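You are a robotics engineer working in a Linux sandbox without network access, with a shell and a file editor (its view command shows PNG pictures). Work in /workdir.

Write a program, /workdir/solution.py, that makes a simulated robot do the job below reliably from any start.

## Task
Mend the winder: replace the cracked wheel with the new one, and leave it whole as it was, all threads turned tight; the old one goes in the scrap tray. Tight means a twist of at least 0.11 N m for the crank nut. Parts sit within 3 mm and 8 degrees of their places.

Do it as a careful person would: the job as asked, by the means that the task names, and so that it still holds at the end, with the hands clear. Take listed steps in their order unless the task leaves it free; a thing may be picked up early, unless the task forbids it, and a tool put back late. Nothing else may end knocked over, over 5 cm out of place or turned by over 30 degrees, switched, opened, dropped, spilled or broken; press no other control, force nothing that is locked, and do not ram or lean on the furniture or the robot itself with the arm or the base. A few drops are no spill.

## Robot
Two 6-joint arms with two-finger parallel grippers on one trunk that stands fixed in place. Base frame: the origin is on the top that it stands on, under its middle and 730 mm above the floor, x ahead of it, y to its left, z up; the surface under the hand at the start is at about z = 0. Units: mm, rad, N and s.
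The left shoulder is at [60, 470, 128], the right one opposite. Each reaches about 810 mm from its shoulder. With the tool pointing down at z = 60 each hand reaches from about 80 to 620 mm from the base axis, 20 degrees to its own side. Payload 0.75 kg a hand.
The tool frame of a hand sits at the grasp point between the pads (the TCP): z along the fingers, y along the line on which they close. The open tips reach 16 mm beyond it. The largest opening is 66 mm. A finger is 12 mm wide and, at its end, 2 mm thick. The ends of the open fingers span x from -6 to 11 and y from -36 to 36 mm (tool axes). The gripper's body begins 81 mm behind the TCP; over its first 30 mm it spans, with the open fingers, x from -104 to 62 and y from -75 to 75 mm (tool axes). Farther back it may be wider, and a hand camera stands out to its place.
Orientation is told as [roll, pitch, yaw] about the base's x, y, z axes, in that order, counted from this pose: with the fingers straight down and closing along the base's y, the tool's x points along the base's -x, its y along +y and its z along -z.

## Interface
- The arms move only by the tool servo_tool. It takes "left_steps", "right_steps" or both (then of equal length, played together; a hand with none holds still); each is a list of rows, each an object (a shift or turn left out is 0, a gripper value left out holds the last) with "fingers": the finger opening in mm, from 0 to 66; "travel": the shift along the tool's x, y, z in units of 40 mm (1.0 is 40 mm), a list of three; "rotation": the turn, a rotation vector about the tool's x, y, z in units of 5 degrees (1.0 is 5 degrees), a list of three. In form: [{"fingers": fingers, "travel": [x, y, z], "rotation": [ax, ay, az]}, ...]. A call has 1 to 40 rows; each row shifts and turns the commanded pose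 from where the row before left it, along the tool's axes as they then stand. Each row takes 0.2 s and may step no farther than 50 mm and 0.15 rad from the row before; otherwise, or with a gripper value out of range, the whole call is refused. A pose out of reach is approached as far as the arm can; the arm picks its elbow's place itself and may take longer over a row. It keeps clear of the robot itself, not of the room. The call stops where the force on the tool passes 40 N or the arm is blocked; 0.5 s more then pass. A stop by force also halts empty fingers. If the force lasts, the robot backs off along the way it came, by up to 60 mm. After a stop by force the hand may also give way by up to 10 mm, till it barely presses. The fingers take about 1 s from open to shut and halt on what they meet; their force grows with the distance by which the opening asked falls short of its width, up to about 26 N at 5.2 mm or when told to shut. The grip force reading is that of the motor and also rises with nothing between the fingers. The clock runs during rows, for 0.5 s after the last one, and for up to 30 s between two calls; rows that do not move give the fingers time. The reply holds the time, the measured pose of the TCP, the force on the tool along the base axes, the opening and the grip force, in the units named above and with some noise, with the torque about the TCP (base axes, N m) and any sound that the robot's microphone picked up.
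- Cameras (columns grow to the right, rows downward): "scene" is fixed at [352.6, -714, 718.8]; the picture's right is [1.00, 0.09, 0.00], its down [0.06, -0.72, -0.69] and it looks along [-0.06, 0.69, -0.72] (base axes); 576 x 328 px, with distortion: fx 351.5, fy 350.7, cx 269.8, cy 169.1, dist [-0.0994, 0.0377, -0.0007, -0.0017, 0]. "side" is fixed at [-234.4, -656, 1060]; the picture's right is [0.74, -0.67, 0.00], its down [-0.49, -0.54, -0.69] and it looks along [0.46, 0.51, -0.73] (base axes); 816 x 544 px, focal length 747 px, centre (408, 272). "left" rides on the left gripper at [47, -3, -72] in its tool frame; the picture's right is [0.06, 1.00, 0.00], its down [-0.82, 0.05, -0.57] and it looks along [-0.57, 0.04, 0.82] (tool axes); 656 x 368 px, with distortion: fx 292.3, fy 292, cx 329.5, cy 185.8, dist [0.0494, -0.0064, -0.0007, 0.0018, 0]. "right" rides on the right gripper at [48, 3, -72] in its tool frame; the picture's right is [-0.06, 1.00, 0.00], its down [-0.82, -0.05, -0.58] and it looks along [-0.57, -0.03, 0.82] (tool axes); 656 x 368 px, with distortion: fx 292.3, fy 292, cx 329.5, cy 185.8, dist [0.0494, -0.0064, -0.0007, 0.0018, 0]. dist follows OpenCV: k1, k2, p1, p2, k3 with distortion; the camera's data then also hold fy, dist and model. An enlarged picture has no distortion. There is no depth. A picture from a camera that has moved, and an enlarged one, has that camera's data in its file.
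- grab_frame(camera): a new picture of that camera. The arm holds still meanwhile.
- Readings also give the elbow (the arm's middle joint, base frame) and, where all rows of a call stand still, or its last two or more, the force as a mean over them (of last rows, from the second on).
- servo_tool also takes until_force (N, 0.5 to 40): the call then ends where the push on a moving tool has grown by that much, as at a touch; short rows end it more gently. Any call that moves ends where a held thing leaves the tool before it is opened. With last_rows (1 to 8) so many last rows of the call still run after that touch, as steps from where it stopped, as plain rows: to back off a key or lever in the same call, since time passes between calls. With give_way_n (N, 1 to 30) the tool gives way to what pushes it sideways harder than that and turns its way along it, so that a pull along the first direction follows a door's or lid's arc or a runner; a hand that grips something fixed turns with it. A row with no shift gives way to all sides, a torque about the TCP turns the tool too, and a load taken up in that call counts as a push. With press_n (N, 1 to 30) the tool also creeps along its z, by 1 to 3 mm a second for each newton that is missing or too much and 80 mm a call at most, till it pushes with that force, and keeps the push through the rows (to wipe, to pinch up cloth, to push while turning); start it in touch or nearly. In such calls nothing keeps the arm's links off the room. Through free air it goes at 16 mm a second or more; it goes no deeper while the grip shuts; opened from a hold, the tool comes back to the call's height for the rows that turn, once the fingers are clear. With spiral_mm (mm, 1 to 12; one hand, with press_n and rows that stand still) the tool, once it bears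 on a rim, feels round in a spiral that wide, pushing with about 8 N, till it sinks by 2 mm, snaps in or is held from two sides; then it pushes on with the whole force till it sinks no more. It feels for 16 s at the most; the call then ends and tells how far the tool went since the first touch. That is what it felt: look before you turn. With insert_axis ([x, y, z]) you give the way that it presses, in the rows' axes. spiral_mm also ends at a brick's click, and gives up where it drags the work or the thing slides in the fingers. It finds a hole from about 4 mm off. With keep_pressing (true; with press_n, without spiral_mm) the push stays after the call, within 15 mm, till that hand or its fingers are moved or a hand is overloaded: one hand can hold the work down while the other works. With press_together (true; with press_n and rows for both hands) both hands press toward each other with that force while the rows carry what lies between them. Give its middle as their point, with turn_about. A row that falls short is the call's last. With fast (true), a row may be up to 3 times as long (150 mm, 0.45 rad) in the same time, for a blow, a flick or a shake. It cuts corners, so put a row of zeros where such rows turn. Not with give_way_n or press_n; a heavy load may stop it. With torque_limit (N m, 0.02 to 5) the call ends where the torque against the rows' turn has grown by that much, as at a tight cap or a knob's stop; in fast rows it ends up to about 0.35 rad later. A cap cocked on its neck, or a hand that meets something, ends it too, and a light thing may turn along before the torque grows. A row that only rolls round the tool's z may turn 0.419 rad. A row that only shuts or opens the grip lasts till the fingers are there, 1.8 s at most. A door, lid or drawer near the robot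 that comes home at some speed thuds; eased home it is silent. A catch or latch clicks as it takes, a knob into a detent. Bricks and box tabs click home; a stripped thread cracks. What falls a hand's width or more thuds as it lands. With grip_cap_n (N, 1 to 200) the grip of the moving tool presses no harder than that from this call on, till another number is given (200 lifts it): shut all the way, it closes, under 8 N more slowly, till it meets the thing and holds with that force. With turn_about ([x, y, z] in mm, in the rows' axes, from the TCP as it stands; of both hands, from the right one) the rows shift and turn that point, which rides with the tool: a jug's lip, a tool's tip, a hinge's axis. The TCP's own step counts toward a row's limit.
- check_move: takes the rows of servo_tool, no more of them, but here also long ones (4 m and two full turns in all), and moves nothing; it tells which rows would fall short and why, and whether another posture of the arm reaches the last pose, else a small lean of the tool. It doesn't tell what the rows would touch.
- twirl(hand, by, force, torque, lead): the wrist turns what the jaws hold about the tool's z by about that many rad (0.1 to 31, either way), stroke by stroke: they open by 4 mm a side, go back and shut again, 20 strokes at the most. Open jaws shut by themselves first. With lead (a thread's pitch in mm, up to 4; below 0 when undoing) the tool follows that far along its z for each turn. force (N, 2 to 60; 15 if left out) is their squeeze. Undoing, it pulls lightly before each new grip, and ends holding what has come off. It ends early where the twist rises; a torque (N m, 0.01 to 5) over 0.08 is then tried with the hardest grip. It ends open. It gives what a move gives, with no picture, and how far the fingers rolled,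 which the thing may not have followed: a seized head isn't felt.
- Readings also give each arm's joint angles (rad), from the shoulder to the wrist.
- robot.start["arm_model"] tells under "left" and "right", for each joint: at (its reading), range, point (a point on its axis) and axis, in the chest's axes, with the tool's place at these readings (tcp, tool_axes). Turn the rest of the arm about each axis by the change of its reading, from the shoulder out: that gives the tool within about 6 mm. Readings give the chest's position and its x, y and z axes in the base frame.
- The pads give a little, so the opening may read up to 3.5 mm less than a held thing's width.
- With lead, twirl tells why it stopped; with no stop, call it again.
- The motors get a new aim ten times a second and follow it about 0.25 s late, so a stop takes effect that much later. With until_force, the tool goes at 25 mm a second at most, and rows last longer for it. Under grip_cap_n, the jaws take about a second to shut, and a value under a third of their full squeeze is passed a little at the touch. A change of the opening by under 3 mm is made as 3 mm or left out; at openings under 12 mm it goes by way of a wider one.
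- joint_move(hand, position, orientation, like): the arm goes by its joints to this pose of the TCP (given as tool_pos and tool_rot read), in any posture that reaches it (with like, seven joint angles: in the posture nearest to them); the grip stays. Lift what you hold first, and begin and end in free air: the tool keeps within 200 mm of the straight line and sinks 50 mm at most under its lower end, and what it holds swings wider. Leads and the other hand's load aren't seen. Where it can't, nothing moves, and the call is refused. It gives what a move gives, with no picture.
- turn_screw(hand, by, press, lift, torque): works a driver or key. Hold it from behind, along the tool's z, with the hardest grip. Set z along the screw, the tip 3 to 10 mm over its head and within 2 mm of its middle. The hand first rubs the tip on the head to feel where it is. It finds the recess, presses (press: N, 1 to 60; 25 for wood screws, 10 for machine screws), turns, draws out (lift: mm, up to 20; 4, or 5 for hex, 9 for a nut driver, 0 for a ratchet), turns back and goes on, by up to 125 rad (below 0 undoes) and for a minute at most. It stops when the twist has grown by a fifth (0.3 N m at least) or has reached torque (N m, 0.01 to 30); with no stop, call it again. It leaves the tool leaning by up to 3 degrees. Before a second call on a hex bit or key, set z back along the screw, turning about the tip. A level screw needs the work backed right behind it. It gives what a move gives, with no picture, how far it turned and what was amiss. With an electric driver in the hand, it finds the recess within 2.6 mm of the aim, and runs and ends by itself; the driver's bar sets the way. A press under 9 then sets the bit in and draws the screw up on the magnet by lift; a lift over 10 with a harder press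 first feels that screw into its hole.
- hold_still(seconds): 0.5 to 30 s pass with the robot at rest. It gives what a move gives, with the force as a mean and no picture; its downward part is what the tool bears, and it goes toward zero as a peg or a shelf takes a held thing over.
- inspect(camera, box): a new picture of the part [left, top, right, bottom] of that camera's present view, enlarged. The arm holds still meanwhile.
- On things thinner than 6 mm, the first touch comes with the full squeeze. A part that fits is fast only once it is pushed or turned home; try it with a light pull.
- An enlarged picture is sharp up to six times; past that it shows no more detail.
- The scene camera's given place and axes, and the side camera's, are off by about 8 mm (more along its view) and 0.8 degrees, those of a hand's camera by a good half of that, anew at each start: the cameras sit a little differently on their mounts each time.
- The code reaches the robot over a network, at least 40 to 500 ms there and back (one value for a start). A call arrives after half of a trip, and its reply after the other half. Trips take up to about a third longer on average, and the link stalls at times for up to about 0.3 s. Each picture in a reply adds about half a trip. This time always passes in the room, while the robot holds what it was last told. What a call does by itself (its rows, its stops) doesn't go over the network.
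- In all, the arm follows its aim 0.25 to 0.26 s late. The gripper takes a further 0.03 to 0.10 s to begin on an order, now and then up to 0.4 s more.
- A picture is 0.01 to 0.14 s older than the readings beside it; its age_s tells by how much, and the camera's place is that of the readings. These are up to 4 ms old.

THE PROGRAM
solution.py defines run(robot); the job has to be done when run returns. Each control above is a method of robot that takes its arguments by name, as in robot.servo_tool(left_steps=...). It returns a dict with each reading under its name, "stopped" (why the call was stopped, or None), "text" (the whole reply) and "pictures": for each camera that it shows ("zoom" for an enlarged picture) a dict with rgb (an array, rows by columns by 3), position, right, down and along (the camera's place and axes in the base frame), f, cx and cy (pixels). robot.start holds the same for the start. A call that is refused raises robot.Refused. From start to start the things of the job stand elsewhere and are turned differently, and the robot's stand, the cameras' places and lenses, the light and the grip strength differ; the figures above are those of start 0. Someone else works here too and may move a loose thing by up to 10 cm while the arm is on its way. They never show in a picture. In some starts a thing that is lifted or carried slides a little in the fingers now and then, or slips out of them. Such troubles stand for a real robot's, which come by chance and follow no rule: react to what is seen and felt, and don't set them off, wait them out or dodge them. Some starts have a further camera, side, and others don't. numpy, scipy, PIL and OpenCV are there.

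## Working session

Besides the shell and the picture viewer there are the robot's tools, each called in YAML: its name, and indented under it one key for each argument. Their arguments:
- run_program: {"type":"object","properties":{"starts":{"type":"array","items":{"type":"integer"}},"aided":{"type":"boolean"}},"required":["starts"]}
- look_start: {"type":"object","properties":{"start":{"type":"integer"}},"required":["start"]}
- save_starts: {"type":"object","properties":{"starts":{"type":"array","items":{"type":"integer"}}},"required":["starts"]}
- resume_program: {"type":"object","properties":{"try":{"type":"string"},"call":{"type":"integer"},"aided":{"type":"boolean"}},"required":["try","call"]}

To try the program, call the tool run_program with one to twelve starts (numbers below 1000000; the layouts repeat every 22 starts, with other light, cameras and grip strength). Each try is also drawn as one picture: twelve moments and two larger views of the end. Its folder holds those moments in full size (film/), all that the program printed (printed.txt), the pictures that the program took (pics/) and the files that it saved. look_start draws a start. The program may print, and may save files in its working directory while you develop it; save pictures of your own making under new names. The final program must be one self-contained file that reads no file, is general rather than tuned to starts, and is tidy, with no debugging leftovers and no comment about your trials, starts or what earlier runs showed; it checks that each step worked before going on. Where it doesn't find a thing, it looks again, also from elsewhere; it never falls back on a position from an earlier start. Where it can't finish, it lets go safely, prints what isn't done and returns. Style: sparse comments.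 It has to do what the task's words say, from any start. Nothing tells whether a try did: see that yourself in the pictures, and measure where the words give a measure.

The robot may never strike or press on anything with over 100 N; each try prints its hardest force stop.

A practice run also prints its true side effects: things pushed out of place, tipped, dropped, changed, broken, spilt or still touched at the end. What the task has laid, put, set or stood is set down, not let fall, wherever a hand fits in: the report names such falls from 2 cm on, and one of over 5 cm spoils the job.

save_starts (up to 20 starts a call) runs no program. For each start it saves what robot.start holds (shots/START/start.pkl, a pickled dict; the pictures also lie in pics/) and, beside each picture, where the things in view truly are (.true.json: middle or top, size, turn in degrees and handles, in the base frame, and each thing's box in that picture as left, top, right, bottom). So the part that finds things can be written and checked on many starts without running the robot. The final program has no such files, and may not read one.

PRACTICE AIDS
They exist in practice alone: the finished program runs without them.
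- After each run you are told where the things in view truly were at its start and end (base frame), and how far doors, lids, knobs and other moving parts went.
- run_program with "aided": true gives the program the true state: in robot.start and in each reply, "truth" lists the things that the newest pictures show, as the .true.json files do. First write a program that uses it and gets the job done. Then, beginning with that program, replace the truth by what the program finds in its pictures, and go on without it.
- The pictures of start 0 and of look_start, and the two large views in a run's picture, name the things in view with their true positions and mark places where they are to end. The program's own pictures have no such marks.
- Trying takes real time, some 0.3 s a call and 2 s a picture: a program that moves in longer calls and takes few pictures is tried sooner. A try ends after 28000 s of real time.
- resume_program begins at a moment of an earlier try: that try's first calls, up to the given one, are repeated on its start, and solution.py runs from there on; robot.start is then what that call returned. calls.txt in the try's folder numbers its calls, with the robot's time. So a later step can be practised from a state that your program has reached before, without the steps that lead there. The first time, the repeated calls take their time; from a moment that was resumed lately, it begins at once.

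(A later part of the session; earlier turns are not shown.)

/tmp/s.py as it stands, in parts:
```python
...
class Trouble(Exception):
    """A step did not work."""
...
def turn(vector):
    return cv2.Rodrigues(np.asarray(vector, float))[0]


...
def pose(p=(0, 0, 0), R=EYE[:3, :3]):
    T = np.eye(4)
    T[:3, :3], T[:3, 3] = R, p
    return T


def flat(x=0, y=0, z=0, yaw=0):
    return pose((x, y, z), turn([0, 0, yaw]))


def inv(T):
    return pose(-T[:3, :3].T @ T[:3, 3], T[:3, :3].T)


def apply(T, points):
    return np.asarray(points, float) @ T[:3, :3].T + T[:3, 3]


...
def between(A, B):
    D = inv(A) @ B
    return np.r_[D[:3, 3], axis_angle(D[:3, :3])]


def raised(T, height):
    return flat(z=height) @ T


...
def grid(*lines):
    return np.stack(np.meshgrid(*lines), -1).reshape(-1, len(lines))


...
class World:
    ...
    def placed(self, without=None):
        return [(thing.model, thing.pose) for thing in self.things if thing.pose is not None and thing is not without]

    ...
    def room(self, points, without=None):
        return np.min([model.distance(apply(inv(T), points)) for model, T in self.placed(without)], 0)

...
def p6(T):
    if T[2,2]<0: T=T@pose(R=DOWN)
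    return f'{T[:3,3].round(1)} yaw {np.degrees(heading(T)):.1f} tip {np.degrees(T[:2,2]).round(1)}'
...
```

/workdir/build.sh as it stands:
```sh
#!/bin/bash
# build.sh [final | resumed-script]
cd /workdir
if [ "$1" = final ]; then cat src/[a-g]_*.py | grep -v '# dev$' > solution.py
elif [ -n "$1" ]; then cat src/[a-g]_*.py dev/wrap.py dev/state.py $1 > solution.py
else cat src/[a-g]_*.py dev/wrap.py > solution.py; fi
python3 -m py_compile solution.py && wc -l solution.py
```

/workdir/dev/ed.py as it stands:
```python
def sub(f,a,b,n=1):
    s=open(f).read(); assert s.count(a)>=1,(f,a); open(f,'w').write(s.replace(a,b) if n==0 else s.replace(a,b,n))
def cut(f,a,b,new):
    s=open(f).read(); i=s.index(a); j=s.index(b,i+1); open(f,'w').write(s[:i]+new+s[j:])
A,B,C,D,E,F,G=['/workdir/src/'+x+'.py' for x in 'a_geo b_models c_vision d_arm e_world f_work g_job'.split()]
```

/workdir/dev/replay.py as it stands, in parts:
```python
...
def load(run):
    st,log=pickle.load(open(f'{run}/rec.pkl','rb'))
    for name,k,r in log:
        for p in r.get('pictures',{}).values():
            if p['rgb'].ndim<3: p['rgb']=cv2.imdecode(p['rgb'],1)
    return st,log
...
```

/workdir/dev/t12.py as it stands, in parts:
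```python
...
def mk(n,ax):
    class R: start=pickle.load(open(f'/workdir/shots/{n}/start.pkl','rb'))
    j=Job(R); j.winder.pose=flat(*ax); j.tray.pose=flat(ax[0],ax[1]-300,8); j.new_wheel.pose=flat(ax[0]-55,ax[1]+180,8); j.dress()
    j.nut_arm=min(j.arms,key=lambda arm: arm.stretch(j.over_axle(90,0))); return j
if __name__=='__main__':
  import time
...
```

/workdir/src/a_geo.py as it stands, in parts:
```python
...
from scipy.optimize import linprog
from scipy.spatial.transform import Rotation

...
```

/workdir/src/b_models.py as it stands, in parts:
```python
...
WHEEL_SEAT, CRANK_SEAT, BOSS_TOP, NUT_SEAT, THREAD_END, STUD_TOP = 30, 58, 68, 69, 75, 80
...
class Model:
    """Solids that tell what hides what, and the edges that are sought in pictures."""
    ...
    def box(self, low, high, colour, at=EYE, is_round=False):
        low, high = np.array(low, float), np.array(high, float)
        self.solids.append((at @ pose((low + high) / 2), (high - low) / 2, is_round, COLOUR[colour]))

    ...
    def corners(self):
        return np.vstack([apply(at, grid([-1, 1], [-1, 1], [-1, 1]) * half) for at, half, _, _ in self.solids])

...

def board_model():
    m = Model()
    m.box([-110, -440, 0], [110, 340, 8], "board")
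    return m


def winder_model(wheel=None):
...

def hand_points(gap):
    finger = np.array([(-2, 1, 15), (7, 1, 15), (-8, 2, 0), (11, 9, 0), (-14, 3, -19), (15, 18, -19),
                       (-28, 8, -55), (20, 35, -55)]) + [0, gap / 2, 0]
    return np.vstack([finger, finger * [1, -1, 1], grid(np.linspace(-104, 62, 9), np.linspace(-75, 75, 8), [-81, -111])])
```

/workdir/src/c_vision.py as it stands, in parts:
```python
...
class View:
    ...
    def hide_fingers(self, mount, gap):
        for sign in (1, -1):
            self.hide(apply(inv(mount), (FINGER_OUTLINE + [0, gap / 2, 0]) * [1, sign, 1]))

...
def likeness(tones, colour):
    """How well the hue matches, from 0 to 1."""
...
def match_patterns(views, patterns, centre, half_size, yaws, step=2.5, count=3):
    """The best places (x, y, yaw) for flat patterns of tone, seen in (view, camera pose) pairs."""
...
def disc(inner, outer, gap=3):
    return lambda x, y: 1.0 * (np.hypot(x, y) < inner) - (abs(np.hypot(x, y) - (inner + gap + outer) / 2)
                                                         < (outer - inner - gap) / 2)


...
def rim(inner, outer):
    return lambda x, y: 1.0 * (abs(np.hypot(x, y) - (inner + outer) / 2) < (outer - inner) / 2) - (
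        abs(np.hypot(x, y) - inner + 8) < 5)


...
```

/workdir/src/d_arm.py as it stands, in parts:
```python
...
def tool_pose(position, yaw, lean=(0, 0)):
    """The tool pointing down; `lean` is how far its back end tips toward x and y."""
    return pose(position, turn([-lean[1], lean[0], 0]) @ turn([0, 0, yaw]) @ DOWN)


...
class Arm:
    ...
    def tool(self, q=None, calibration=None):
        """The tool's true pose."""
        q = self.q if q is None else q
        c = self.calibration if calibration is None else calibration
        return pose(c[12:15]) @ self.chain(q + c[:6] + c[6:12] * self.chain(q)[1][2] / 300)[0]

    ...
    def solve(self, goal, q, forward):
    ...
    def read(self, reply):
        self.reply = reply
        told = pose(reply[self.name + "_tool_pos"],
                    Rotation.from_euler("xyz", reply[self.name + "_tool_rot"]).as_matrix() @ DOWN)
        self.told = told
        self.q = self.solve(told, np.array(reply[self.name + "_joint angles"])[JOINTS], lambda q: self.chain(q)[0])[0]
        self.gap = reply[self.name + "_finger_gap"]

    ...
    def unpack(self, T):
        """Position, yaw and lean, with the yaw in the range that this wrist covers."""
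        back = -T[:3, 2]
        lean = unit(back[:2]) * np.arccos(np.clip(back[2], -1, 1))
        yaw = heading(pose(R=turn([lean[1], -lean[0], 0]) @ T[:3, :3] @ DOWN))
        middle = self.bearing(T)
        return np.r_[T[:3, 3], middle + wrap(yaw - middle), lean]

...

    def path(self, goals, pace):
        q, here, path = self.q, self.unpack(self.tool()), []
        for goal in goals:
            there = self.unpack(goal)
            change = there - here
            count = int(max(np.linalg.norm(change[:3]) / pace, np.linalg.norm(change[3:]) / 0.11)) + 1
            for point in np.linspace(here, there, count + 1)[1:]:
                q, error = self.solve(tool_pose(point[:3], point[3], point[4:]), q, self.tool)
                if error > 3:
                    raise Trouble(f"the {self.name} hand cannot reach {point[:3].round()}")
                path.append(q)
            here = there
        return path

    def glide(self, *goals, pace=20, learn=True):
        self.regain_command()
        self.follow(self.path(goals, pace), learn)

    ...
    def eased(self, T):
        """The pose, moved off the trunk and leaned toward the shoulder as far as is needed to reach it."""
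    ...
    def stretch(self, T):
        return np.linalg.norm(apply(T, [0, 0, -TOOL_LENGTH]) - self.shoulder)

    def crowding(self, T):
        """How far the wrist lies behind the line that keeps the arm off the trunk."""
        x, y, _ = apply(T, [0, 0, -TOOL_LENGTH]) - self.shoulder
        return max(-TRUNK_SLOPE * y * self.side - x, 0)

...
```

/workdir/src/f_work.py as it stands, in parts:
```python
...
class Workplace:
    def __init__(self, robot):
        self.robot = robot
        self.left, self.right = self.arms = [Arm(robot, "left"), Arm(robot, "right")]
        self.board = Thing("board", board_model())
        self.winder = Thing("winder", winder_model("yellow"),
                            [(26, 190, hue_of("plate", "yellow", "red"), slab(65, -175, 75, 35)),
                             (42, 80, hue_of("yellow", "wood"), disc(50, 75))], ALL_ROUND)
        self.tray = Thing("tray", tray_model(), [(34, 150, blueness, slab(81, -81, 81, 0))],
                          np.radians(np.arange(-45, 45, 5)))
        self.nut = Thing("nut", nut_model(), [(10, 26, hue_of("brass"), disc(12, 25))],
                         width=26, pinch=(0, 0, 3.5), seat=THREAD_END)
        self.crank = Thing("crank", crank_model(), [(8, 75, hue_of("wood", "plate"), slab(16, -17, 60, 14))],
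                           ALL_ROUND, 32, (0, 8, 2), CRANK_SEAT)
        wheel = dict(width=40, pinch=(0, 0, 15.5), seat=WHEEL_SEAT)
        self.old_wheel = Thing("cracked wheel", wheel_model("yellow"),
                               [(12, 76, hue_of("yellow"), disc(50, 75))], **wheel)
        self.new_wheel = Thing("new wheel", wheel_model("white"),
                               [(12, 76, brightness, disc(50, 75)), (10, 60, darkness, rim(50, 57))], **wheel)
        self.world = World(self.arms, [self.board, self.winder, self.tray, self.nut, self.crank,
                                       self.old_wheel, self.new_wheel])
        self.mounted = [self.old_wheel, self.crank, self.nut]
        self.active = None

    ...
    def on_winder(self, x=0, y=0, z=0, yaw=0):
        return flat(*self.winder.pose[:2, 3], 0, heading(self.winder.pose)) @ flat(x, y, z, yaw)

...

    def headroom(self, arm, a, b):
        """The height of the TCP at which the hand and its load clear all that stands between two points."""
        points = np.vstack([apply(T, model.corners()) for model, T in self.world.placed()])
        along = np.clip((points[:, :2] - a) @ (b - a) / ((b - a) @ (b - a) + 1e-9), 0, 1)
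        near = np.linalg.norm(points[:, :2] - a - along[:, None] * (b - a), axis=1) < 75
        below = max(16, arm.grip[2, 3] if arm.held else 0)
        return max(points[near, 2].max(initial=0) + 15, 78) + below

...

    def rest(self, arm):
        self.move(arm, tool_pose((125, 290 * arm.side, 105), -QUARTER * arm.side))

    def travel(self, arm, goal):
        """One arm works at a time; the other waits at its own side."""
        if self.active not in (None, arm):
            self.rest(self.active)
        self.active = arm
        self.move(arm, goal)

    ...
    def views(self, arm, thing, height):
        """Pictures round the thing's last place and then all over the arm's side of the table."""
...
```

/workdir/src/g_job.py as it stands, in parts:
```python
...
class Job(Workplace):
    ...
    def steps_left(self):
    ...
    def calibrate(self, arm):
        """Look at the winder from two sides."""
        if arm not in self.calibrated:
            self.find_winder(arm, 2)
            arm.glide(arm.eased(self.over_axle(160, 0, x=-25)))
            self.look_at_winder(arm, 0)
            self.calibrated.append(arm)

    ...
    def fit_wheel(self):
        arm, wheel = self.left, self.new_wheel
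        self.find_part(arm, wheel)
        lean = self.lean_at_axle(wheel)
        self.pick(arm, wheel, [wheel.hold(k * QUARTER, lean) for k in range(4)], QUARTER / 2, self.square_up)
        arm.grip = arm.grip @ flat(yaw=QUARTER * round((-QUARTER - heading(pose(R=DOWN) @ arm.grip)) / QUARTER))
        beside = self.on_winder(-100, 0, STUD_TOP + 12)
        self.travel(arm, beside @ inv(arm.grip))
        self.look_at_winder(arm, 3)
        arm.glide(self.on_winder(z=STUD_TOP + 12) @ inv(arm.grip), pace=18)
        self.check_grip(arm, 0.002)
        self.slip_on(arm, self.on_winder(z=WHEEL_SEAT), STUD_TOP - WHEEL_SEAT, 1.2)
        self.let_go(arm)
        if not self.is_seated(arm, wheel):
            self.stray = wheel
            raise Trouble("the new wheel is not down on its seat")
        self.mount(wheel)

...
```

View /workdir/pics/a.png

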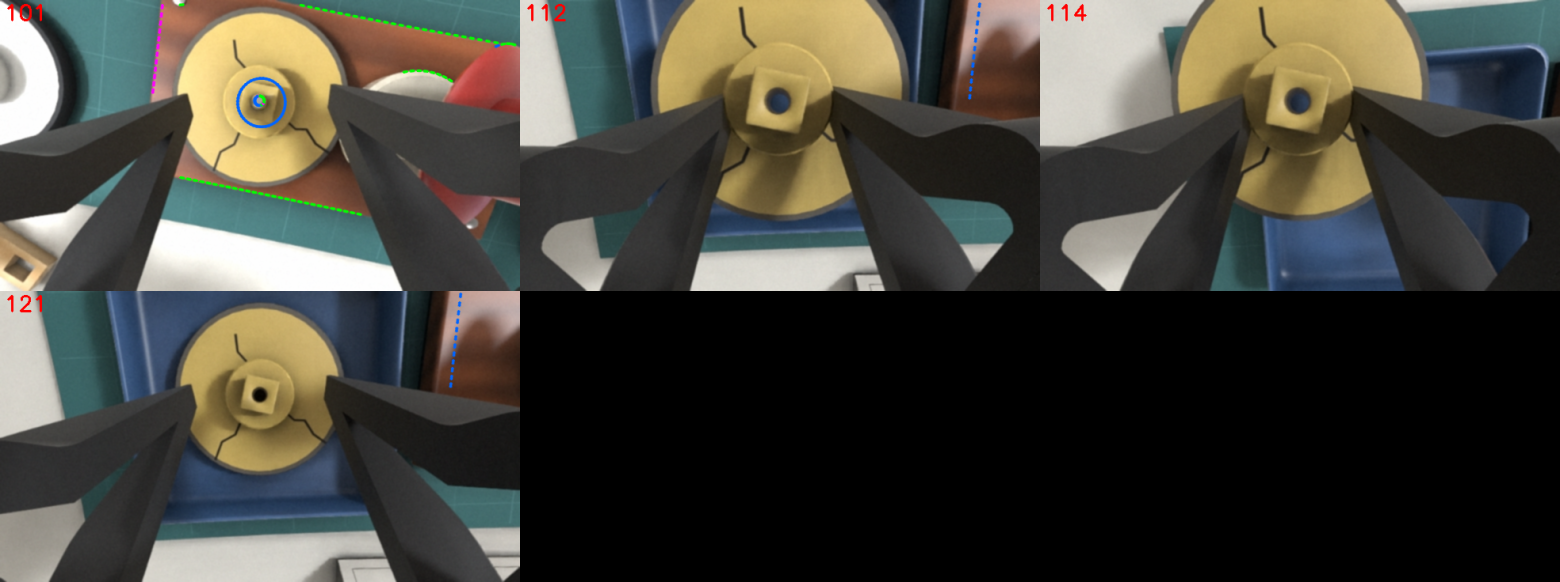

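```bash
cd /workdir; python3 - <<'EOF'
import json,glob,numpy as np
for n in range(22):
    T={}
    for f in glob.glob(f'shots/{n}/pics/*.true.json'):
        for t in json.load(open(f))['things']: T.setdefault(t['name'],t)
    a=np.array(T['cracked wheel']['centre'])
    l=T.get('winder leaflet')
    print(n,a[:2],(np.array(l['centre'])-[a[0],a[1],0]).round(),l['size'],l['yaw'],l['tilt'], [ (k,np.round(v['centre']).astype(int).tolist(),np.round(v['size']).astype(int).tolist()) for k,v in T.items() if k not in('winder leaflet','cracked wheel','new wheel','crank','crank nut','scrap tray','winder base','parts board')])
EOF
```

```text
0 [372. -10.] [260. -31. 133.] [420.0, 193.0, 265.0] -89.0 0 []
1 [272. -10.] [250. -55. 133.] [420.0, 193.0, 265.0] -88.0 0 []
2 [372.  90.] [235. -13. 133.] [420.0, 193.0, 265.0] -90.0 0 []
3 [372.  90.] [267. -50. 133.] [420.0, 193.0, 265.0] -90.0 0 []
4 [372. 140.] [232. -20. 133.] [420.0, 193.0, 265.0] -88.0 0 []
5 [322.  40.] [233. -35. 133.] [420.0, 193.0, 265.0] -90.0 0 []
6 [322.  40.] [248. -49. 133.] [420.0, 193.0, 265.0] -86.0 0 []
7 [322.  40.] [257.   2. 133.] [420.0, 193.0, 265.0] -93.0 0 []
8 [322.  40.] [248. -67. 133.] [420.0, 193.0, 265.0] -96.0 0 []
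9 [372.  90.] [238. -60. 133.] [420.0, 193.0, 265.0] -91.0 0 []
10 [322.  40.] [249.  -7. 133.] [420.0, 193.0, 265.0] -94.0 0 []
11 [322.  40.] [254. -82. 133.] [420.0, 193.0, 265.0] -86.0 0 []
12 [372.  90.] [246. -38. 133.] [420.0, 193.0, 265.0] -89.0 0 []
13 [372. 140.] [255. -60. 133.] [420.0, 193.0, 265.0] -91.0 0 []
14 [372. 140.] [232.  -5. 133.] [420.0, 193.0, 265.0] -88.0 0 []
15 [372. -10.] [258. -43. 133.] [420.0, 193.0, 265.0] -88.0 0 []
16 [322.  40.] [264. -53. 133.] [420.0, 193.0, 265.0] -91.0 0 []
17 [322. -10.] [267. -50. 133.] [420.0, 193.0, 265.0] -90.0 0 []
18 [322.  40.] [243. -87. 133.] [420.0, 193.0, 265.0] -91.0 0 []
19 [372. 140.] [260.  -9. 133.] [420.0, 193.0, 265.0] -92.0 0 []
20 [322.  90.] [243. -78. 133.] [420.0, 193.0, 265.0] -91.0 0 []
21 [372.  90.] [238.   2. 133.] [420.0, 193.0, 265.0] -91.0 0 []
```

save_starts:
  starts: [44,49,50,51,52,53,54,55,56,57,58,59,60,61,62,63,64,65,66,67]

```text
shots/44: start.pkl, pics/000_scene.true.json, pics/000_right.true.json, pics/000_left.true.json, pics/000_side.true.json
shots/49: start.pkl, pics/000_scene.true.json, pics/000_right.true.json, pics/000_left.true.json, pics/000_side.true.json
shots/50: start.pkl, pics/000_scene.true.json, pics/000_right.true.json, pics/000_left.true.json, pics/000_side.true.json
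shots/51: start.pkl, pics/000_scene.true.json, pics/000_right.true.json, pics/000_left.true.json, pics/000_side.true.json
shots/52: start.pkl, pics/000_scene.true.json, pics/000_right.true.json, pics/000_left.true.json, pics/000_side.true.json
shots/53: start.pkl, pics/000_scene.true.json, pics/000_right.true.json, pics/000_left.true.json, pics/000_side.true.json
shots/54: start.pkl, pics/000_scene.true.json, pics/000_right.true.json, pics/000_left.true.json, pics/000_side.true.json
shots/55: start.pkl, pics/000_scene.true.json, pics/000_right.true.json, pics/000_left.true.json, pics/000_side.true.json
shots/56: start.pkl, pics/000_scene.true.json, pics/000_right.true.json, pics/000_left.true.json, pics/000_side.true.json
shots/57: start.pkl, pics/000_scene.true.json, pics/000_right.true.json, pics/000_left.true.json, pics/000_side.true.json
shots/58: start.pkl, pics/000_scene.true.json, pics/000_right.true.json, pics/000_left.true.json, pics/000_side.true.json
shots/59: start.pkl, pics/000_scene.true.json, pics/000_right.true.json, pics/000_left.true.json, pics/000_side.true.json
shots/60: start.pkl, pics/000_scene.true.json, pics/000_right.true.json, pics/000_left.true.json, pics/000_side.true.json
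shots/61: start.pkl, pics/000_scene.true.json, pics/000_right.true.json, pics/000_left.true.json, pics/000_side.true.json
shots/62: start.pkl, pics/000_scene.true.json, pics/000_right.true.json, pics/000_left.true.json, pics/000_side.true.json
shots/63: start.pkl, pics/000_scene.true.json, pics/000_right.true.json, pics/000_left.true.json, pics/000_side.true.json
shots/64: start.pkl, pics/000_scene.true.json, pics/000_right.true.json, pics/000_left.true.json, pics/000_side.true.json
shots/65: start.pkl, pics/000_scene.true.json, pics/000_right.true.json, pics/000_left.true.json, pics/000_side.true.json
shots/66: start.pkl, pics/000_scene.true.json, pics/000_right.true.json, pics/000_left.true.json, pics/000_side.true.json
shots/67: start.pkl, pics/000_scene.true.json, pics/000_right.true.json, pics/000_left.true.json, pics/000_side.true.json
```

```bash
cd /workdir && cat > dev/t19.py <<'EOF'
exec(open('/workdir/dev/t12.py').read().split("if __name__")[0])
import json
for n in [*range(40),44,*range(49,68)]:
    class R: start=pickle.load(open(f'/workdir/shots/{n}/start.pkl','rb'))
    j=Job(R); T={}
    for f in glob.glob(f'/workdir/shots/{n}/pics/*.true.json'):
        for t in json.load(open(f))['things']: T.setdefault(t['name'],t)
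    scene=View(R.start['pictures']['scene']); views=[(scene,scene.told)]
    for arm in j.arms: arm.lens.hide_fingers(arm.mount,arm.gap); views.append((arm.lens,arm.lens.told))
    o=[]
    P=j.new_wheel.patterns[:2]; Q=[(8,80,lambda t:-likeness(t,'board'),disc(50,80,10))]
    for name,pat,yaws,half in (('new wheel',P,[0],450),('new wheel',P+Q,[0],450),('scrap tray',j.tray.patterns,j.tray.yaws,450),('cracked wheel',j.winder.patterns,j.winder.yaws,250)):
        p=np.array(T[name]['centre'])[:2] if name in T else np.zeros(2)
        c=match_patterns(views,pat,(340,50),half,yaws,5,12); s,x,y,yaw=c[0]
        other=max([k[0] for k in c if np.hypot(k[1]-p[0],k[2]-p[1])>75],default=0)
        o.append(f'{x-p[0]:5.0f} {y-p[1]:5.0f} {np.degrees(yaw):3.0f} {s:.2f} ({other:.2f})'+(' BAD' if np.hypot(x-p[0],y-p[1])>55 else '    '))
    print(f'{n:2d}',' | '.join(o))
EOF
python3 dev/t19.py
```

```text
Traceback (most recent call last):
  File "/workdir/dev/t19.py", line 13, in <module>
    p=np.array(T[name]['centre'])[:2] if name in T else np.zeros(2)
               ~~~~~~~^^^^^^^^^^
KeyError: 'centre'
```

```bash
cd /workdir && sed -i "s/for t in json.load(open(f))\['things'\]: T.setdefault(t\['name'\],t)/for t in json.load(open(f))['things']:\n            if 'centre' in t: T.setdefault(t['name'],t)/" dev/t19.py && python3 dev/t19.py
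```

```text
 0   -10    18   0 2.80 (1.28)     |   -10    18   0 3.93 (1.60)     |    -7     5   5 1.49 (0.73)     |    -7     5   0 3.40 (1.53)    
 1     1    -1   0 2.30 (1.22)     |     1    -1   0 3.76 (1.76)     |    -7     5  -5 1.23 (0.70)     |    -7     5   0 1.83 (0.86)    
 2    10    -2   0 2.70 (1.06)     |    10    -2   0 4.23 (1.33)     |     8     0   5 1.34 (0.42)     |    -2    15   0 2.93 (1.48)    
 3   -16     7   0 1.64 (1.21)     |   -16     7   0 2.75 (1.63)     |     3     0   5 1.65 (0.54)     |    -7     5   0 3.71 (1.64)    
 4    23    -4   0 1.53 (0.88)     |    23     1   0 2.36 (1.11)     |    -2   -15   5 0.42 (0.12)     |    -2     0   0 3.22 (1.47)    
 5     4     9   0 2.46 (0.94)     |     4     9   0 4.07 (1.36)     |    -2    15  -5 1.32 (0.67)     |     3    15   0 3.54 (1.48)    
 6     8    -3   0 2.53 (1.23)     |     8    -3   0 4.01 (1.55)     |     3   -10  -5 1.45 (0.64)     |     3    -5   0 3.34 (1.35)    
 7    -3     0   0 1.53 (1.27)     |    -3     0   0 2.32 (1.44)     |   -22    20  -5 1.33 (0.63)     |    18    15   0 2.83 (1.12)    
 8     2    26   0 2.02 (1.14)     |     2    26   0 3.33 (1.26)     |   -17   -10  -5 0.36 (0.11)     |     8    25  20 2.46 (1.19)    
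 9    12   -35   0 1.78 (0.92)     |    12   -35   0 2.68 (1.19)     |     8   -25  -5 1.00 (0.37)     |   -12    10  10 2.64 (1.41)    
10    -3    16   0 1.84 (1.02)     |    -3    11   0 2.80 (1.36)     |    13   -25  20 0.65 (0.34)     |    -2     0   0 3.15 (1.59)    
11    17    28   0 1.93 (1.26)     |    17    28   0 3.25 (1.37)     |    -2    10  -5 0.58 (0.18)     |    18    20   0 3.38 (1.49)    
12   -21   -17   0 2.38 (1.01)     |   -21   -12   0 3.96 (1.52)     |    -7   -10   5 0.94 (0.48)     |   -22   -10   0 3.29 (1.41)    
13    12    14   0 1.86 (0.90)     |     7    14   0 2.86 (1.23)     |   -12    15   5 0.51 (0.08)     |   -32    10  10 1.86 (1.07)    
14     1    -8   0 2.87 (1.08)     |     1    -8   0 4.69 (1.41)     |     3    -5  -5 1.34 (0.38)     |    -2    -5   0 3.10 (1.38)    
15    -8   -12   0 1.76 (1.00)     |    -3   -12   0 2.57 (1.31)     |     3     5  -5 1.25 (0.35)     |    -7    -5  10 2.80 (1.88)    
16     9    -4   0 2.41 (1.09)     |     9    -4   0 3.33 (1.40)     |     8     0  -5 1.11 (0.34)     |     8    -5   0 3.05 (1.15)    
17    12    -8   0 1.41 (1.03)     |    12    -8   0 2.27 (1.37)     |     3    -5   5 0.78 (0.38)     |    13     5   0 2.83 (1.49)    
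18   -16    -4   0 2.48 (1.29)     |   -16    -4   0 3.84 (1.72)     |    -7     5   5 1.48 (0.53)     |    -2     5   0 3.34 (1.43)    
19     7   -13   0 1.83 (0.94)     |     7   -13   0 2.93 (1.40)     |     8    -5   5 1.06 (0.35)     |    -2    15   0 1.95 (1.26)    
20    -8    -7   0 2.66 (0.98)     |    -8    -7   0 4.08 (1.65)     |    -2   -10   5 0.67 (0.26)     |     3     0   0 2.73 (1.29)    
21     1     5   0 2.72 (1.07)     |     1     5   0 4.43 (1.53)     |    -7   -15   5 0.69 (0.35)     |    -2     0   0 3.34 (1.57)    
22    -5     8   0 2.76 (0.95)     |    -5     8   0 4.59 (1.33)     |    -2     0   5 1.52 (0.52)     |    -7     5   0 3.59 (1.93)    
23    11    -6   0 1.65 (1.01)     |    11    -6   0 2.64 (1.49)     |    18    -5   5 1.01 (0.43)     |    18     0   0 1.80 (0.90)    
24    20    13   0 2.26 (1.07)     |    20    13   0 3.87 (1.42)     |    13     0  -5 1.48 (0.60)     |     8    15   0 3.46 (1.30)    
25     4     2   0 1.99 (1.15)     |    -1     2   0 3.26 (1.64)     |    -2     0  -5 1.23 (0.35)     |     8     0   0 2.67 (1.44)    
26     8   -14   0 2.07 (1.06)     |    13   -14   0 3.41 (1.44)     |    -2   -15   0 1.37 (0.66)     |    -7   -15   0 3.07 (1.15)    
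27    -1    14   0 2.68 (1.26)     |    -1    14   0 4.24 (1.49)     |    13   -10  -5 0.67 (0.31)     |     3    15   0 3.27 (1.40)    
28     3    -3   0 2.21 (0.98)     |     8    -8   0 3.64 (1.35)     |    13     0   5 1.39 (0.47)     |     8    -5   0 3.79 (1.72)    
29   122   200   0 1.45 (1.45) BAD |    12    15   0 2.40 (1.78)     |   -12    10  -5 0.80 (0.35)     |    -7    10   0 3.19 (1.35)    
30   -23   -14   0 1.74 (1.20)     |   -23   -14   0 2.76 (1.64)     |    -7   -15  -5 0.79 (0.45)     |     8    15  20 2.79 (1.18)    
31     2    15   0 1.92 (1.23)     |     7    15   0 3.23 (1.69)     |    -2    15  -5 1.20 (0.67)     |    -7    10  20 2.21 (1.12)    
32     2     1   0 2.54 (1.05)     |     2     1   0 4.07 (1.79)     |     3   -10  -5 1.18 (0.69)     |     3    -5   0 2.96 (1.18)    
33    37    -2   0 1.78 (1.18)     |    37    -2   0 2.96 (1.36)     |    38     5   5 1.34 (0.88)     |    28     5   0 3.31 (1.34)    
34   -11   -17   0 2.79 (1.10)     |   -11   -27   0 3.96 (1.26)     |    13     0   5 1.24 (0.46)     |   -12   -15  10 2.92 (1.70)    
35    17    24   0 1.30 (0.86)     |    17    24   0 2.20 (1.10)     |    18    10   5 0.68 (0.36)     |    13     5   0 2.20 (1.25)    
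36    21    12   0 1.69 (1.04)     |    21    12   0 2.69 (1.44)     |    18     0  -5 0.83 (0.33)     |    18    10   0 3.35 (1.46)    
37    -3   -12   0 1.72 (0.84)     |    -3   -12   0 2.47 (1.02)     |     8     0  -5 0.62 (0.12)     |   -12   -10   0 2.65 (1.07)    
38   -26    -9   0 1.37 (0.89)     |   -21    -9   0 2.44 (1.32)     |    -7     0   5 0.80 (0.23)     |    -2     5   0 2.89 (1.22)    
39    17    -3   0 1.50 (1.36)     |    17    -3   0 2.24 (1.71)     |     3     0   5 1.12 (0.43)     |     8     5   0 2.58 (1.25)    
44   -10     3   0 2.91 (1.15)     |   -10     3   0 4.47 (1.46)     |     8     5   5 1.21 (0.35)     |    -7    -5  10 3.25 (1.73)    
49   159  -281   0 1.27 (1.27) BAD |     4    19   0 1.81 (1.72)     |   -17   -10  -5 1.42 (0.74)     |    -2    -5   0 2.58 (1.12)    
50    13   -23   0 1.42 (1.35)     |    13   -23   0 1.93 (1.68)     |     8   -20   5 0.46 (0.20)     |     8    -5   0 3.17 (1.93)    
51    12   -10   0 1.63 (1.18)     |    17   -10   0 2.38 (1.43)     |    18     0   5 0.95 (0.37)     |    13     5   0 3.66 (2.26)    
52     2    21   0 2.51 (1.17)     |     2    21   0 4.16 (1.51)     |    -2     0  -5 1.47 (0.50)     |     3    15   0 3.33 (1.72)    
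53     7     5   0 2.88 (1.22)     |     7     5   0 4.62 (1.23)     |    -2    15  -5 1.11 (0.51)     |    -2    15   0 3.81 (1.60)    
54    -3    -9   0 2.47 (1.05)     |    -8    -9   0 3.96 (1.58)     |    -7   -20  -5 1.42 (0.79)     |    -2    -5   0 3.49 (1.30)    
55    17    18   0 1.54 (1.33)     |    17    13   0 2.24 (1.39)     |    -7    -5  15 0.80 (0.38)     |    18    15 -10 2.88 (1.10)    
56   -16   -17   0 2.72 (1.08)     |   -16   -17   0 4.26 (1.26)     |    13   -10   5 0.84 (0.41)     |    -7   -10  10 2.87 (1.23)    
57    12    -1   0 2.00 (1.05)     |     7    -1   0 2.92 (1.31)     |    -2     0   5 1.13 (0.37)     |     3     5   0 3.26 (1.17)    
58     6   -28   0 1.31 (1.03)     |     6   -28   0 2.34 (1.41)     |     3    -5  -5 1.27 (0.50)     |     8    -5   0 1.50 (1.08)    
59     2   -12   0 2.94 (1.30)     |     2   -12   0 4.55 (1.65)     |    13     0   5 1.38 (0.64)     |     8    -5   0 3.10 (1.26)    
60   -11    -9   0 1.89 (1.62)     |   -11    -9   0 2.94 (1.87)     |   -12    -5   5 1.07 (0.44)     |     3     0  10 2.47 (1.03)    
61    12    -3   0 1.94 (1.66)     |    12    -3   0 2.79 (2.16)     |     3   -10   5 1.43 (0.48)     |     3    -5   0 3.51 (1.45)    
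62    -6   -14   0 2.42 (1.24)     |    -6   -14   0 3.52 (1.75)     |    -2   -20   5 1.38 (0.63)     |     3   -10   0 2.65 (1.25)    
63    -8    22   0 1.45 (1.02)     |    -8    17   0 2.19 (1.34)     |   -12    20  -5 0.89 (0.37)     |   -12    25   0 2.77 (1.53)    
64    -8     3   0 2.44 (1.07)     |    -8     8   0 3.77 (1.68)     |    -7     5   5 1.50 (0.78)     |   -12    10   0 4.08 (1.69)    
65    -9   -15   0 2.39 (1.03)     |    -9   -15   0 3.53 (1.20)     |   -32   -15  -5 1.27 (1.07)     |   -22   -20   0 2.72 (1.22)    
66   -10    13   0 2.53 (1.03)     |   -10    13   0 4.19 (1.41)     |   -12     5  -5 1.60 (0.77)     |   -12    15   0 3.36 (1.63)    
67    16    24   0 1.67 (1.46)     |    16    24   0 2.73 (1.94)     |    13     0  -5 1.29 (0.54)     |    23     5   0 1.46 (0.89)    
```

```bash
cd /workdir && python3 - <<'EOF'
exec(open('/workdir/dev/ed.py').read())
sub(A,'from scipy.spatial.transform import Rotation','from scipy.spatial.distance import cdist\nfrom scipy.spatial.transform import Rotation')
sub(B,'''def board_model():
    m = Model()
    m.box([-110, -440, 0], [110, 340, 8], "board")
''','''def board_model():
    """The parts board, and the space that the leaflet behind it may take up."""
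    m = Model()
    m.box([-110, -440, 0], [110, 340, 8], "board")
    m.box([0, -300, 0], [3, 215, 330], "white", pose((130, 0, 0), turn([0, 0.63, 0])))
''')
cut(B,'def hand_points','    return np.vstack([finger','''def hand_points(gap):
    finger = np.array([(-2, 1, 15), (7, 1, 15), (-8, 2, 0), (11, 9, 0), (-14, 3, -19), (15, 18, -19),
                       (-28, 8, -55), (20, 35, -55)]) + [0, gap / 2, 0]
    body = grid(np.linspace(-104, 62, 9), np.linspace(-75, 75, 8), [-81, -111])
''')
sub(B,'''np.vstack([finger, finger * [1, -1, 1], grid(np.linspace(-104, 62, 9), np.linspace(-75, 75, 8), [-81, -111])])''','''np.vstack([finger, finger * [1, -1, 1], body, grid([40, 68], [-22, 0, 22], [-62])])''')
cut(D,'    def path(self','    def glide','''    def way(self, start, goal, pace):
        here, there = self.unpack(start), self.unpack(goal)
        change = there - here
        count = int(max(np.linalg.norm(change[:3]) / pace, np.linalg.norm(change[3:]) / 0.11)) + 1
        return [tool_pose(p[:3], p[3], p[4:]) for p in np.linspace(here, there, count + 1)[1:]]

    def path(self, goals, pace):
        q, path = self.q, []
        for start, goal in zip([self.tool(), *goals], goals):
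            for T in self.way(start, goal, pace):
                q, error = self.solve(T, q, self.tool)
                if error > 3:
                    raise Trouble(f"the {self.name} hand cannot reach {T[:3, 3].round()}")
                path.append(q)
        return path

''')
cut(F,'    def headroom','    def rest','''    def passes_over(self, arm, poses):
        """Whether the hand and its load are well above all that stands under them."""
        tops = np.vstack([apply(T, model.corners()) for model, T in self.world.placed()])
        hand = hand_points(arm.gap)
        if arm.held:
            hand = np.vstack([hand, apply(arm.grip, arm.held.sole[::3])])
        points = np.vstack([apply(T, hand) for T in poses])
        tops = tops[tops[:, 2] + 12 > points[:, 2].min()]
        return points[:, 2].min() > 68 and not ((cdist(points[:, :2], tops[:, :2]) < 28)
                                                & (points[:, 2:] < tops[:, 2] + 12)).any()

    def clear_of(self, arm, T):
        """The pose, raised over what stands there and made reachable."""
        for rise in range(0, 300, 8):
            above = arm.eased(raised(T, rise))
            if self.passes_over(arm, [above]):
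                break
        return above

    def move(self, arm, goal):
        """Up, across at the least safe height, and down."""
        here, way = arm.tool(), []
        if np.linalg.norm(here[:2, 3] - goal[:2, 3]) > 10 or abs(between(here, goal)[5]) > 0.2:
            for height in range(88, 300, 8):
                ends = [T if T[2, 3] > height - 3 else arm.eased(raised(T, height - T[2, 3])) for T in (here, goal)]
                if self.passes_over(arm, ends[:1] + arm.way(*ends, 20)):
                    break
            way = [T for T in ends if T is not here and T is not goal]
        arm.glide(*way, goal, pace=22 if arm.held else 35)

''')
sub(F,'''                               [(12, 76, brightness, disc(50, 75)), (10, 60, darkness, rim(50, 57))], **wheel)''','''                               [(12, 76, brightness, disc(50, 75)), (10, 60, darkness, rim(50, 57)),
                                (8, 80, lambda tones: -likeness(tones, "board"), disc(50, 80, 10))], **wheel)''')
EOF
cat > dev/t24.py <<'EOF'
"""kinematic dry run of the whole job: perfect vision, no contact; prints the least true clearance of every glide"""
exec(open('/workdir/dev/t12.py').read().split("if __name__")[0])
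import time
say=lambda *a:None
def dry(ax,wheel=(-55,180),verbose=True):
    j=mk(0,ax); j.new_wheel.pose=flat(ax[0]+wheel[0],ax[1]+wheel[1],8); out=[]; step=['']
    def follow(arm,path,learn=True,urge=0):
        worst=(999,'');
        for q in path:
            T=arm.tool(q); P=hand_points(arm.gap)[16:]
            r=j.world.room(apply(T,P)).min()
            if r<worst[0]: worst=(r,p6(T))
            if arm.crowding(T)>3: out.append(f'{step[0]}: crowding {arm.crowding(T):.0f} {p6(T)}')
            if arm.stretch(T)>585: out.append(f'{step[0]}: stretch {arm.stretch(T):.0f} {p6(T)}')
        if worst[0]<15: out.append(f'{step[0]}: {arm.name} body room {worst[0]:.0f} at {worst[1]}')
        if arm.held:
            z=max((arm.tool(q)@arm.grip)[2,3] for q in path)
            if z>112: out.append(f'{step[0]}: carries {arm.held.name} at {z:.0f}')
        arm.q=path[-1]
    for a in j.arms:
        a.follow=lambda *x,a=a,**k: follow(a,*x,**k); a.regain_command=lambda:None
        a.fingers=lambda o,a=a: setattr(a,'gap',o if o>20 else j.gripping.width-1.5)
        a.settle=lambda goal,*x,a=a,**k: a.glide(goal)
        a.picture=lambda *x:None; a.push=lambda:0; a.find_mount=lambda:True
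        def roll(angle,rise=0,opening=None,a=a): a.glide(flat(z=rise)@a.tool()@flat(yaw=-angle))
        a.roll=roll
    j.look=lambda *a,**k:True; j.look_at_winder=lambda *a:None; j.check_grip=lambda *a:None; j.boss_turn=lambda *a:0.2
    first=lambda h:(lambda arm,thing=None,*x:next(j.views(arm,thing if isinstance(thing,Thing) else h[0],h[1])))
    j.find_winder=first((j.winder,220)); j.find_tray=first((j.tray,185)); j.find_part=first((None,175))
    def ct(arm,yaw):
        for s in ((0,0),(-55,-55)): j.travel(arm,flat(*(j.tray.pose[:2,3]+s),62,yaw)@inv(arm.grip))
    j.check_tray=ct
    op=j.pick
    def pick(arm,thing,*a): j.gripping=thing; op(arm,thing,*a)
    j.pick=pick; j.gripping=j.nut
    j.slip_on=lambda arm,seat,*a: arm.glide(seat@inv(arm.grip))
    j.nut_is_free=lambda arm: j.old_wheel in j.mounted
    def survey():
        for a in j.arms: j.rest(a)
        j.calibrate(j.nut_arm)
    def tight(): j.tight=True; j.nut.pose=j.on_winder(z=69); j.nut_arm.glide(j.nut_arm.eased(raised(j.nut_arm.tool(),50)))
    j.survey=survey; j.tighten_nut=tight
    t0=time.time()
    while j.steps_left():
        step[0],f=j.steps_left()[0]
        try: f()
        except Trouble as e: out.append(f'{step[0]}: TROUBLE {e}'); break
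    for a in j.arms: j.rest(a)
    seen=set(); print(ax,wheel,f'{time.time()-t0:.0f}s')
    for o in out:
        k=o[:o.index(':')+14]
        if k not in seen: print('    ',o)
        seen.add(k)
if __name__=='__main__':
  for ax,w in (((372,-10),(86,180)),((272,-10),(-55,260)),((322,-10),(0,180)),((322,40),(86,180)),((322,90),(-55,180)),((372,90),(0,260)),((372,140),(80,175))): dry(ax,w)
EOF
python3 dev/t24.py
```

```text
(372, -10) (86, 180) 5s
     take the nut off: right body room 3 at [372. -10.  89.] yaw -56.8 tip [ 0. -0.]
     take the nut off: stretch 586 [372. -10. 112.] yaw -160.9 tip [-0.  0.]
     take the nut off: carries nut at 116
     take the cracked wheel off: right body room 13 at [371.9 -10.4  61.6] yaw 75.0 tip [-2.2 -8.3]
     put the cracked wheel in the tray: carries cracked wheel at 120
     start the nut on its thread: carries nut at 117
     start the nut on its thread: right body room 7 at [372.  -10.   93.8] yaw -56.3 tip [ 0. -0.]
(272, -10) (-55, 260) 5s
     take the nut off: right body room 3 at [272. -10.  89.] yaw -53.1 tip [ 0. -0.]
     take the nut off: carries nut at 148
     put the cracked wheel in the tray: carries cracked wheel at 120
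     fit the new wheel: crowding 8 [175.6  11.9 122. ] yaw 84.0 tip [-0.  0.]
     fit the new wheel: crowding 17 [172.   -8.  123.5] yaw 90.0 tip [-0.  0.]
     start the nut on its thread: carries nut at 117
     start the nut on its thread: right body room 7 at [272.  -10.   93.8] yaw -53.1 tip [ 0. -0.]
(322, -10) (0, 180) 5s
     take the nut off: right body room 3 at [322. -10.  89.] yaw -52.1 tip [ 0. -0.]
     take the nut off: carries nut at 124
     put the cracked wheel in the tray: carries cracked wheel at 120
     start the nut on its thread: carries nut at 117
     start the nut on its thread: right body room 8 at [322.  -10.   93.8] yaw -51.8 tip [ 0. -0.]
(322, 40) (86, 180) 5s
     take the nut off: left body room 3 at [322.  40.  89.] yaw -127.3 tip [-0. -0.]
     take the nut off: carries nut at 124
     put the cracked wheel in the tray: right body room 14 at [198.6 -20.  134.2] yaw 0.0 tip [16.9  0. ]
     put the cracked wheel in the tray: carries cracked wheel at 138
     start the nut on its thread: carries nut at 125
     start the nut on its thread: left body room 7 at [322.   40.   93.9] yaw -127.1 tip [-0. -0.]
(322, 90) (-55, 180) 5s
     take the nut off: left body room 3 at [322.  90.  89.] yaw -126.2 tip [-0. -0.]
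     take the nut off: carries nut at 124
     take the cracked wheel off: carries cracked wheel at 121
     start the nut on its thread: left body room 7 at [322.   90.   93.9] yaw -123.9 tip [-0. -0.]
(372, 90) (0, 260) 5s
     take the nut off: left body room 3 at [372.  90.  89.] yaw -126.6 tip [-0. -0.]
     take the nut off: carries nut at 124
     take the cracked wheel off: carries cracked wheel at 121
     start the nut on its thread: left body room 7 at [372.   90.   93.9] yaw -125.3 tip [-0. -0.]
(372, 140) (80, 175) 5s
     take the nut off: left body room 3 at [372. 140.  89.] yaw -127.4 tip [-0. -0.]
     take the cracked wheel off: carries cracked wheel at 121
     start the nut on its thread: left body room 7 at [372.  140.   93.9] yaw -127.6 tip [-0. -0.]
```

```bash
cd /workdir && python3 - <<'EOF'
exec(open('/workdir/dev/ed.py').read())
sub(G,'''        beside = self.on_winder(-100, 0, STUD_TOP + 12)
        self.travel(arm, beside @ inv(arm.grip))
''','''        self.travel(arm, self.clear_of(arm, self.on_winder(-100, 0, STUD_TOP + 12) @ inv(arm.grip)))
''')
EOF
./build.sh; cut -c1-170 runs/025_start44/printed.txt | grep -v "see nut\|settled\|twist\|  nut \[" | sed -n 1,200p | grep -n "Could\|=====\|slip\|tray\|pull\|pick\|set down\|>" | head -70
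```

```text
1724 solution.py
1:[0 0s] ===== find the winder
3:[0 0s] start tray 1.2101974 380 -305 0.08726646259971647
14:[10 18s] ===== take the nut off
25:[61 113s] pull 6.2 [-3.2, -4.7, -1.7]
26:[62 114s] pull 5.3 [-0.2, 0.3, -0.7]
29:[68 124s] set down [ 231.3 -149.3    1.4] yaw -166.0 tip [-0.2 -0.3] 7.1
30:[70 128s] ===== take the crank off
38:[85 154s] pick [-0.04  0.35  0.02 -0.   -0.    0.  ]
41:[91 165s] set down [200.2 149.5   0.1] yaw -24.9 tip [-0.   0.2] 4.7
42:[93 168s] ===== take the cracked wheel off
48:[105 193s] pick [ 0.87  0.46  0.43 -0.    0.   -0.  ]
49:[107 198s] ===== put the cracked wheel in the tray
50:[113 210s] tray [   0.26  377.5  -310.      0.  ] [   0.26  377.5  -310.      0.  ] [ 375. -310.    8.] yaw 0.0 tip [0. 0.]
53:[117 216s] set down [ 378.8 -308.6   12.1] yaw -75.3 tip [-0.1 -0.1] 6.1
56:[120 219s] ===== fit the new wheel
65:[130 236s] pick [-0.2  -0.59  0.8   0.   -0.    0.  ]
70:[138 249s] slip [ 0.6 -0.4 48.6] yaw -0.0 tip [-0.2  0.1] wanted 46.7 [1.1, -2.4, 1.6]
71:[139 251s] slip [-0.2 -1.2 43.1] yaw -0.1 tip [0.1 0. ] wanted 43.6 [0.2, 0.7, 0.5]
72:[140 252s] slip [-0.1 -1.  39.1] yaw -0.3 tip [0.1 0.1] wanted 38.1 [2.2, -3.4, 0.2]
73:[141 254s] slip [ 0.2 -1.  29.3] yaw -0.1 tip [ 0.1 -0. ] wanted 30.1 [1.2, -0.9, 0.5]
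74:[142 256s] slip [ 0.2 -1.  20. ] yaw -0.2 tip [0.1 0.1] wanted 20.3 [-0.1, 0.1, 0.2]
75:[143 257s] slip [ 0.1 -0.9 10.3] yaw 0.0 tip [ 0.1 -0.1] wanted 11.0 [0.4, -0.2, 0.2]
76:[144 259s] slip [-0.2 -1.3  1.3] yaw -0.2 tip [ 0.2 -0.1] wanted 1.3 [0.7, -0.3, 1.0]
77:[145 260s] slip [-0.1 -1.2  0.4] yaw -0.0 tip [0.1 0.1] wanted -1.5 [2.9, -2.4, 3.4]
78:[146 262s] slip [-0.2 -1.2  0.4] yaw -0.1 tip [0.1 0.2] wanted -1.5 [2.9, -3.4, 0.6]
81:[149 265s] ===== fit the crank
87:[166 283s] pick [-0.1  -0.33 -1.68  0.01  0.   -0.01]
92:[175 295s] slip [ 0.3 -0.7  8.2] yaw 0.1 tip [-0.   0.2] wanted 7.4 [-0.1, 1.5, 2.3]
93:[176 296s] slip [ 0.2 -0.4  7.7] yaw 0.1 tip [0.1 0.3] wanted 3.2 [-0.2, 2.6, 10.1]
96:[187 307s] slip [ 0.  -0.3  7.6] yaw -0.1 tip [-0.1  0.1] wanted 5.6 [2.9, -4.6, 0.6]
97:[188 308s] slip [0.  0.1 2.5] yaw -0.0 tip [ 0. -0.] wanted 2.6 [0.4, -1.7, 1.8]
98:[189 310s] slip [ 0.1  0.1 -1.2] yaw -0.2 tip [-0.1  0.1] wanted -1.5 [1.2, 1.1, 3.2]
101:[192 313s] ===== start the nut on its thread
102:[198 327s] pick [ 0.3  -0.35  0.99  0.    0.    0.  ]
107:Could not start the nut on its thread at this go: the nut is askew in the fingers.
110:[211 348s] set down [ 230.7 -149.3    0.3] yaw -60.9 tip [-0.4 -0.2] 4.2
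114:[217 358s] ===== start the nut on its thread
115:[226 370s] pick [-0.01  0.9  -0.09  0.01  0.    0.  ]
120:Could not start the nut on its thread at this go: the nut is askew in the fingers.
123:[238 390s] set down [ 229.5 -149.1    0.6] yaw 44.1 tip [ 0.1 -0.4] 7.3
127:[244 402s] ===== start the nut on its thread
128:[250 410s] pick [-0.61  0.08 -0.28  0.   -0.   -0.  ]
133:[260 425s] slip [ 0.3 -0.4  2.9] yaw -0.0 tip [-0.3  0.1] wanted 4.4 [3.1, 4.0, -0.1]
134:[261 426s] slip [ 0.2 -0.5  2.9] yaw 0.1 tip [-0.1  0.1] wanted -1.5 [3.3, 3.5, 4.5]
137:[264 429s] slip [-0.1 -1.5  4.3] yaw 0.1 tip [0.1 0.5] wanted 1.0 [-0.8, -0.2, 1.5]
138:[265 430s] slip [-0.2  0.1 -0.5] yaw -0.0 tip [0.1 0.2] wanted -0.7 [1.3, 0.6, 3.3]
139:[267 435s] pull 0.1 [-1.8, -3.3, -7.1]
140:[268 436s] ===== tighten the nut
```

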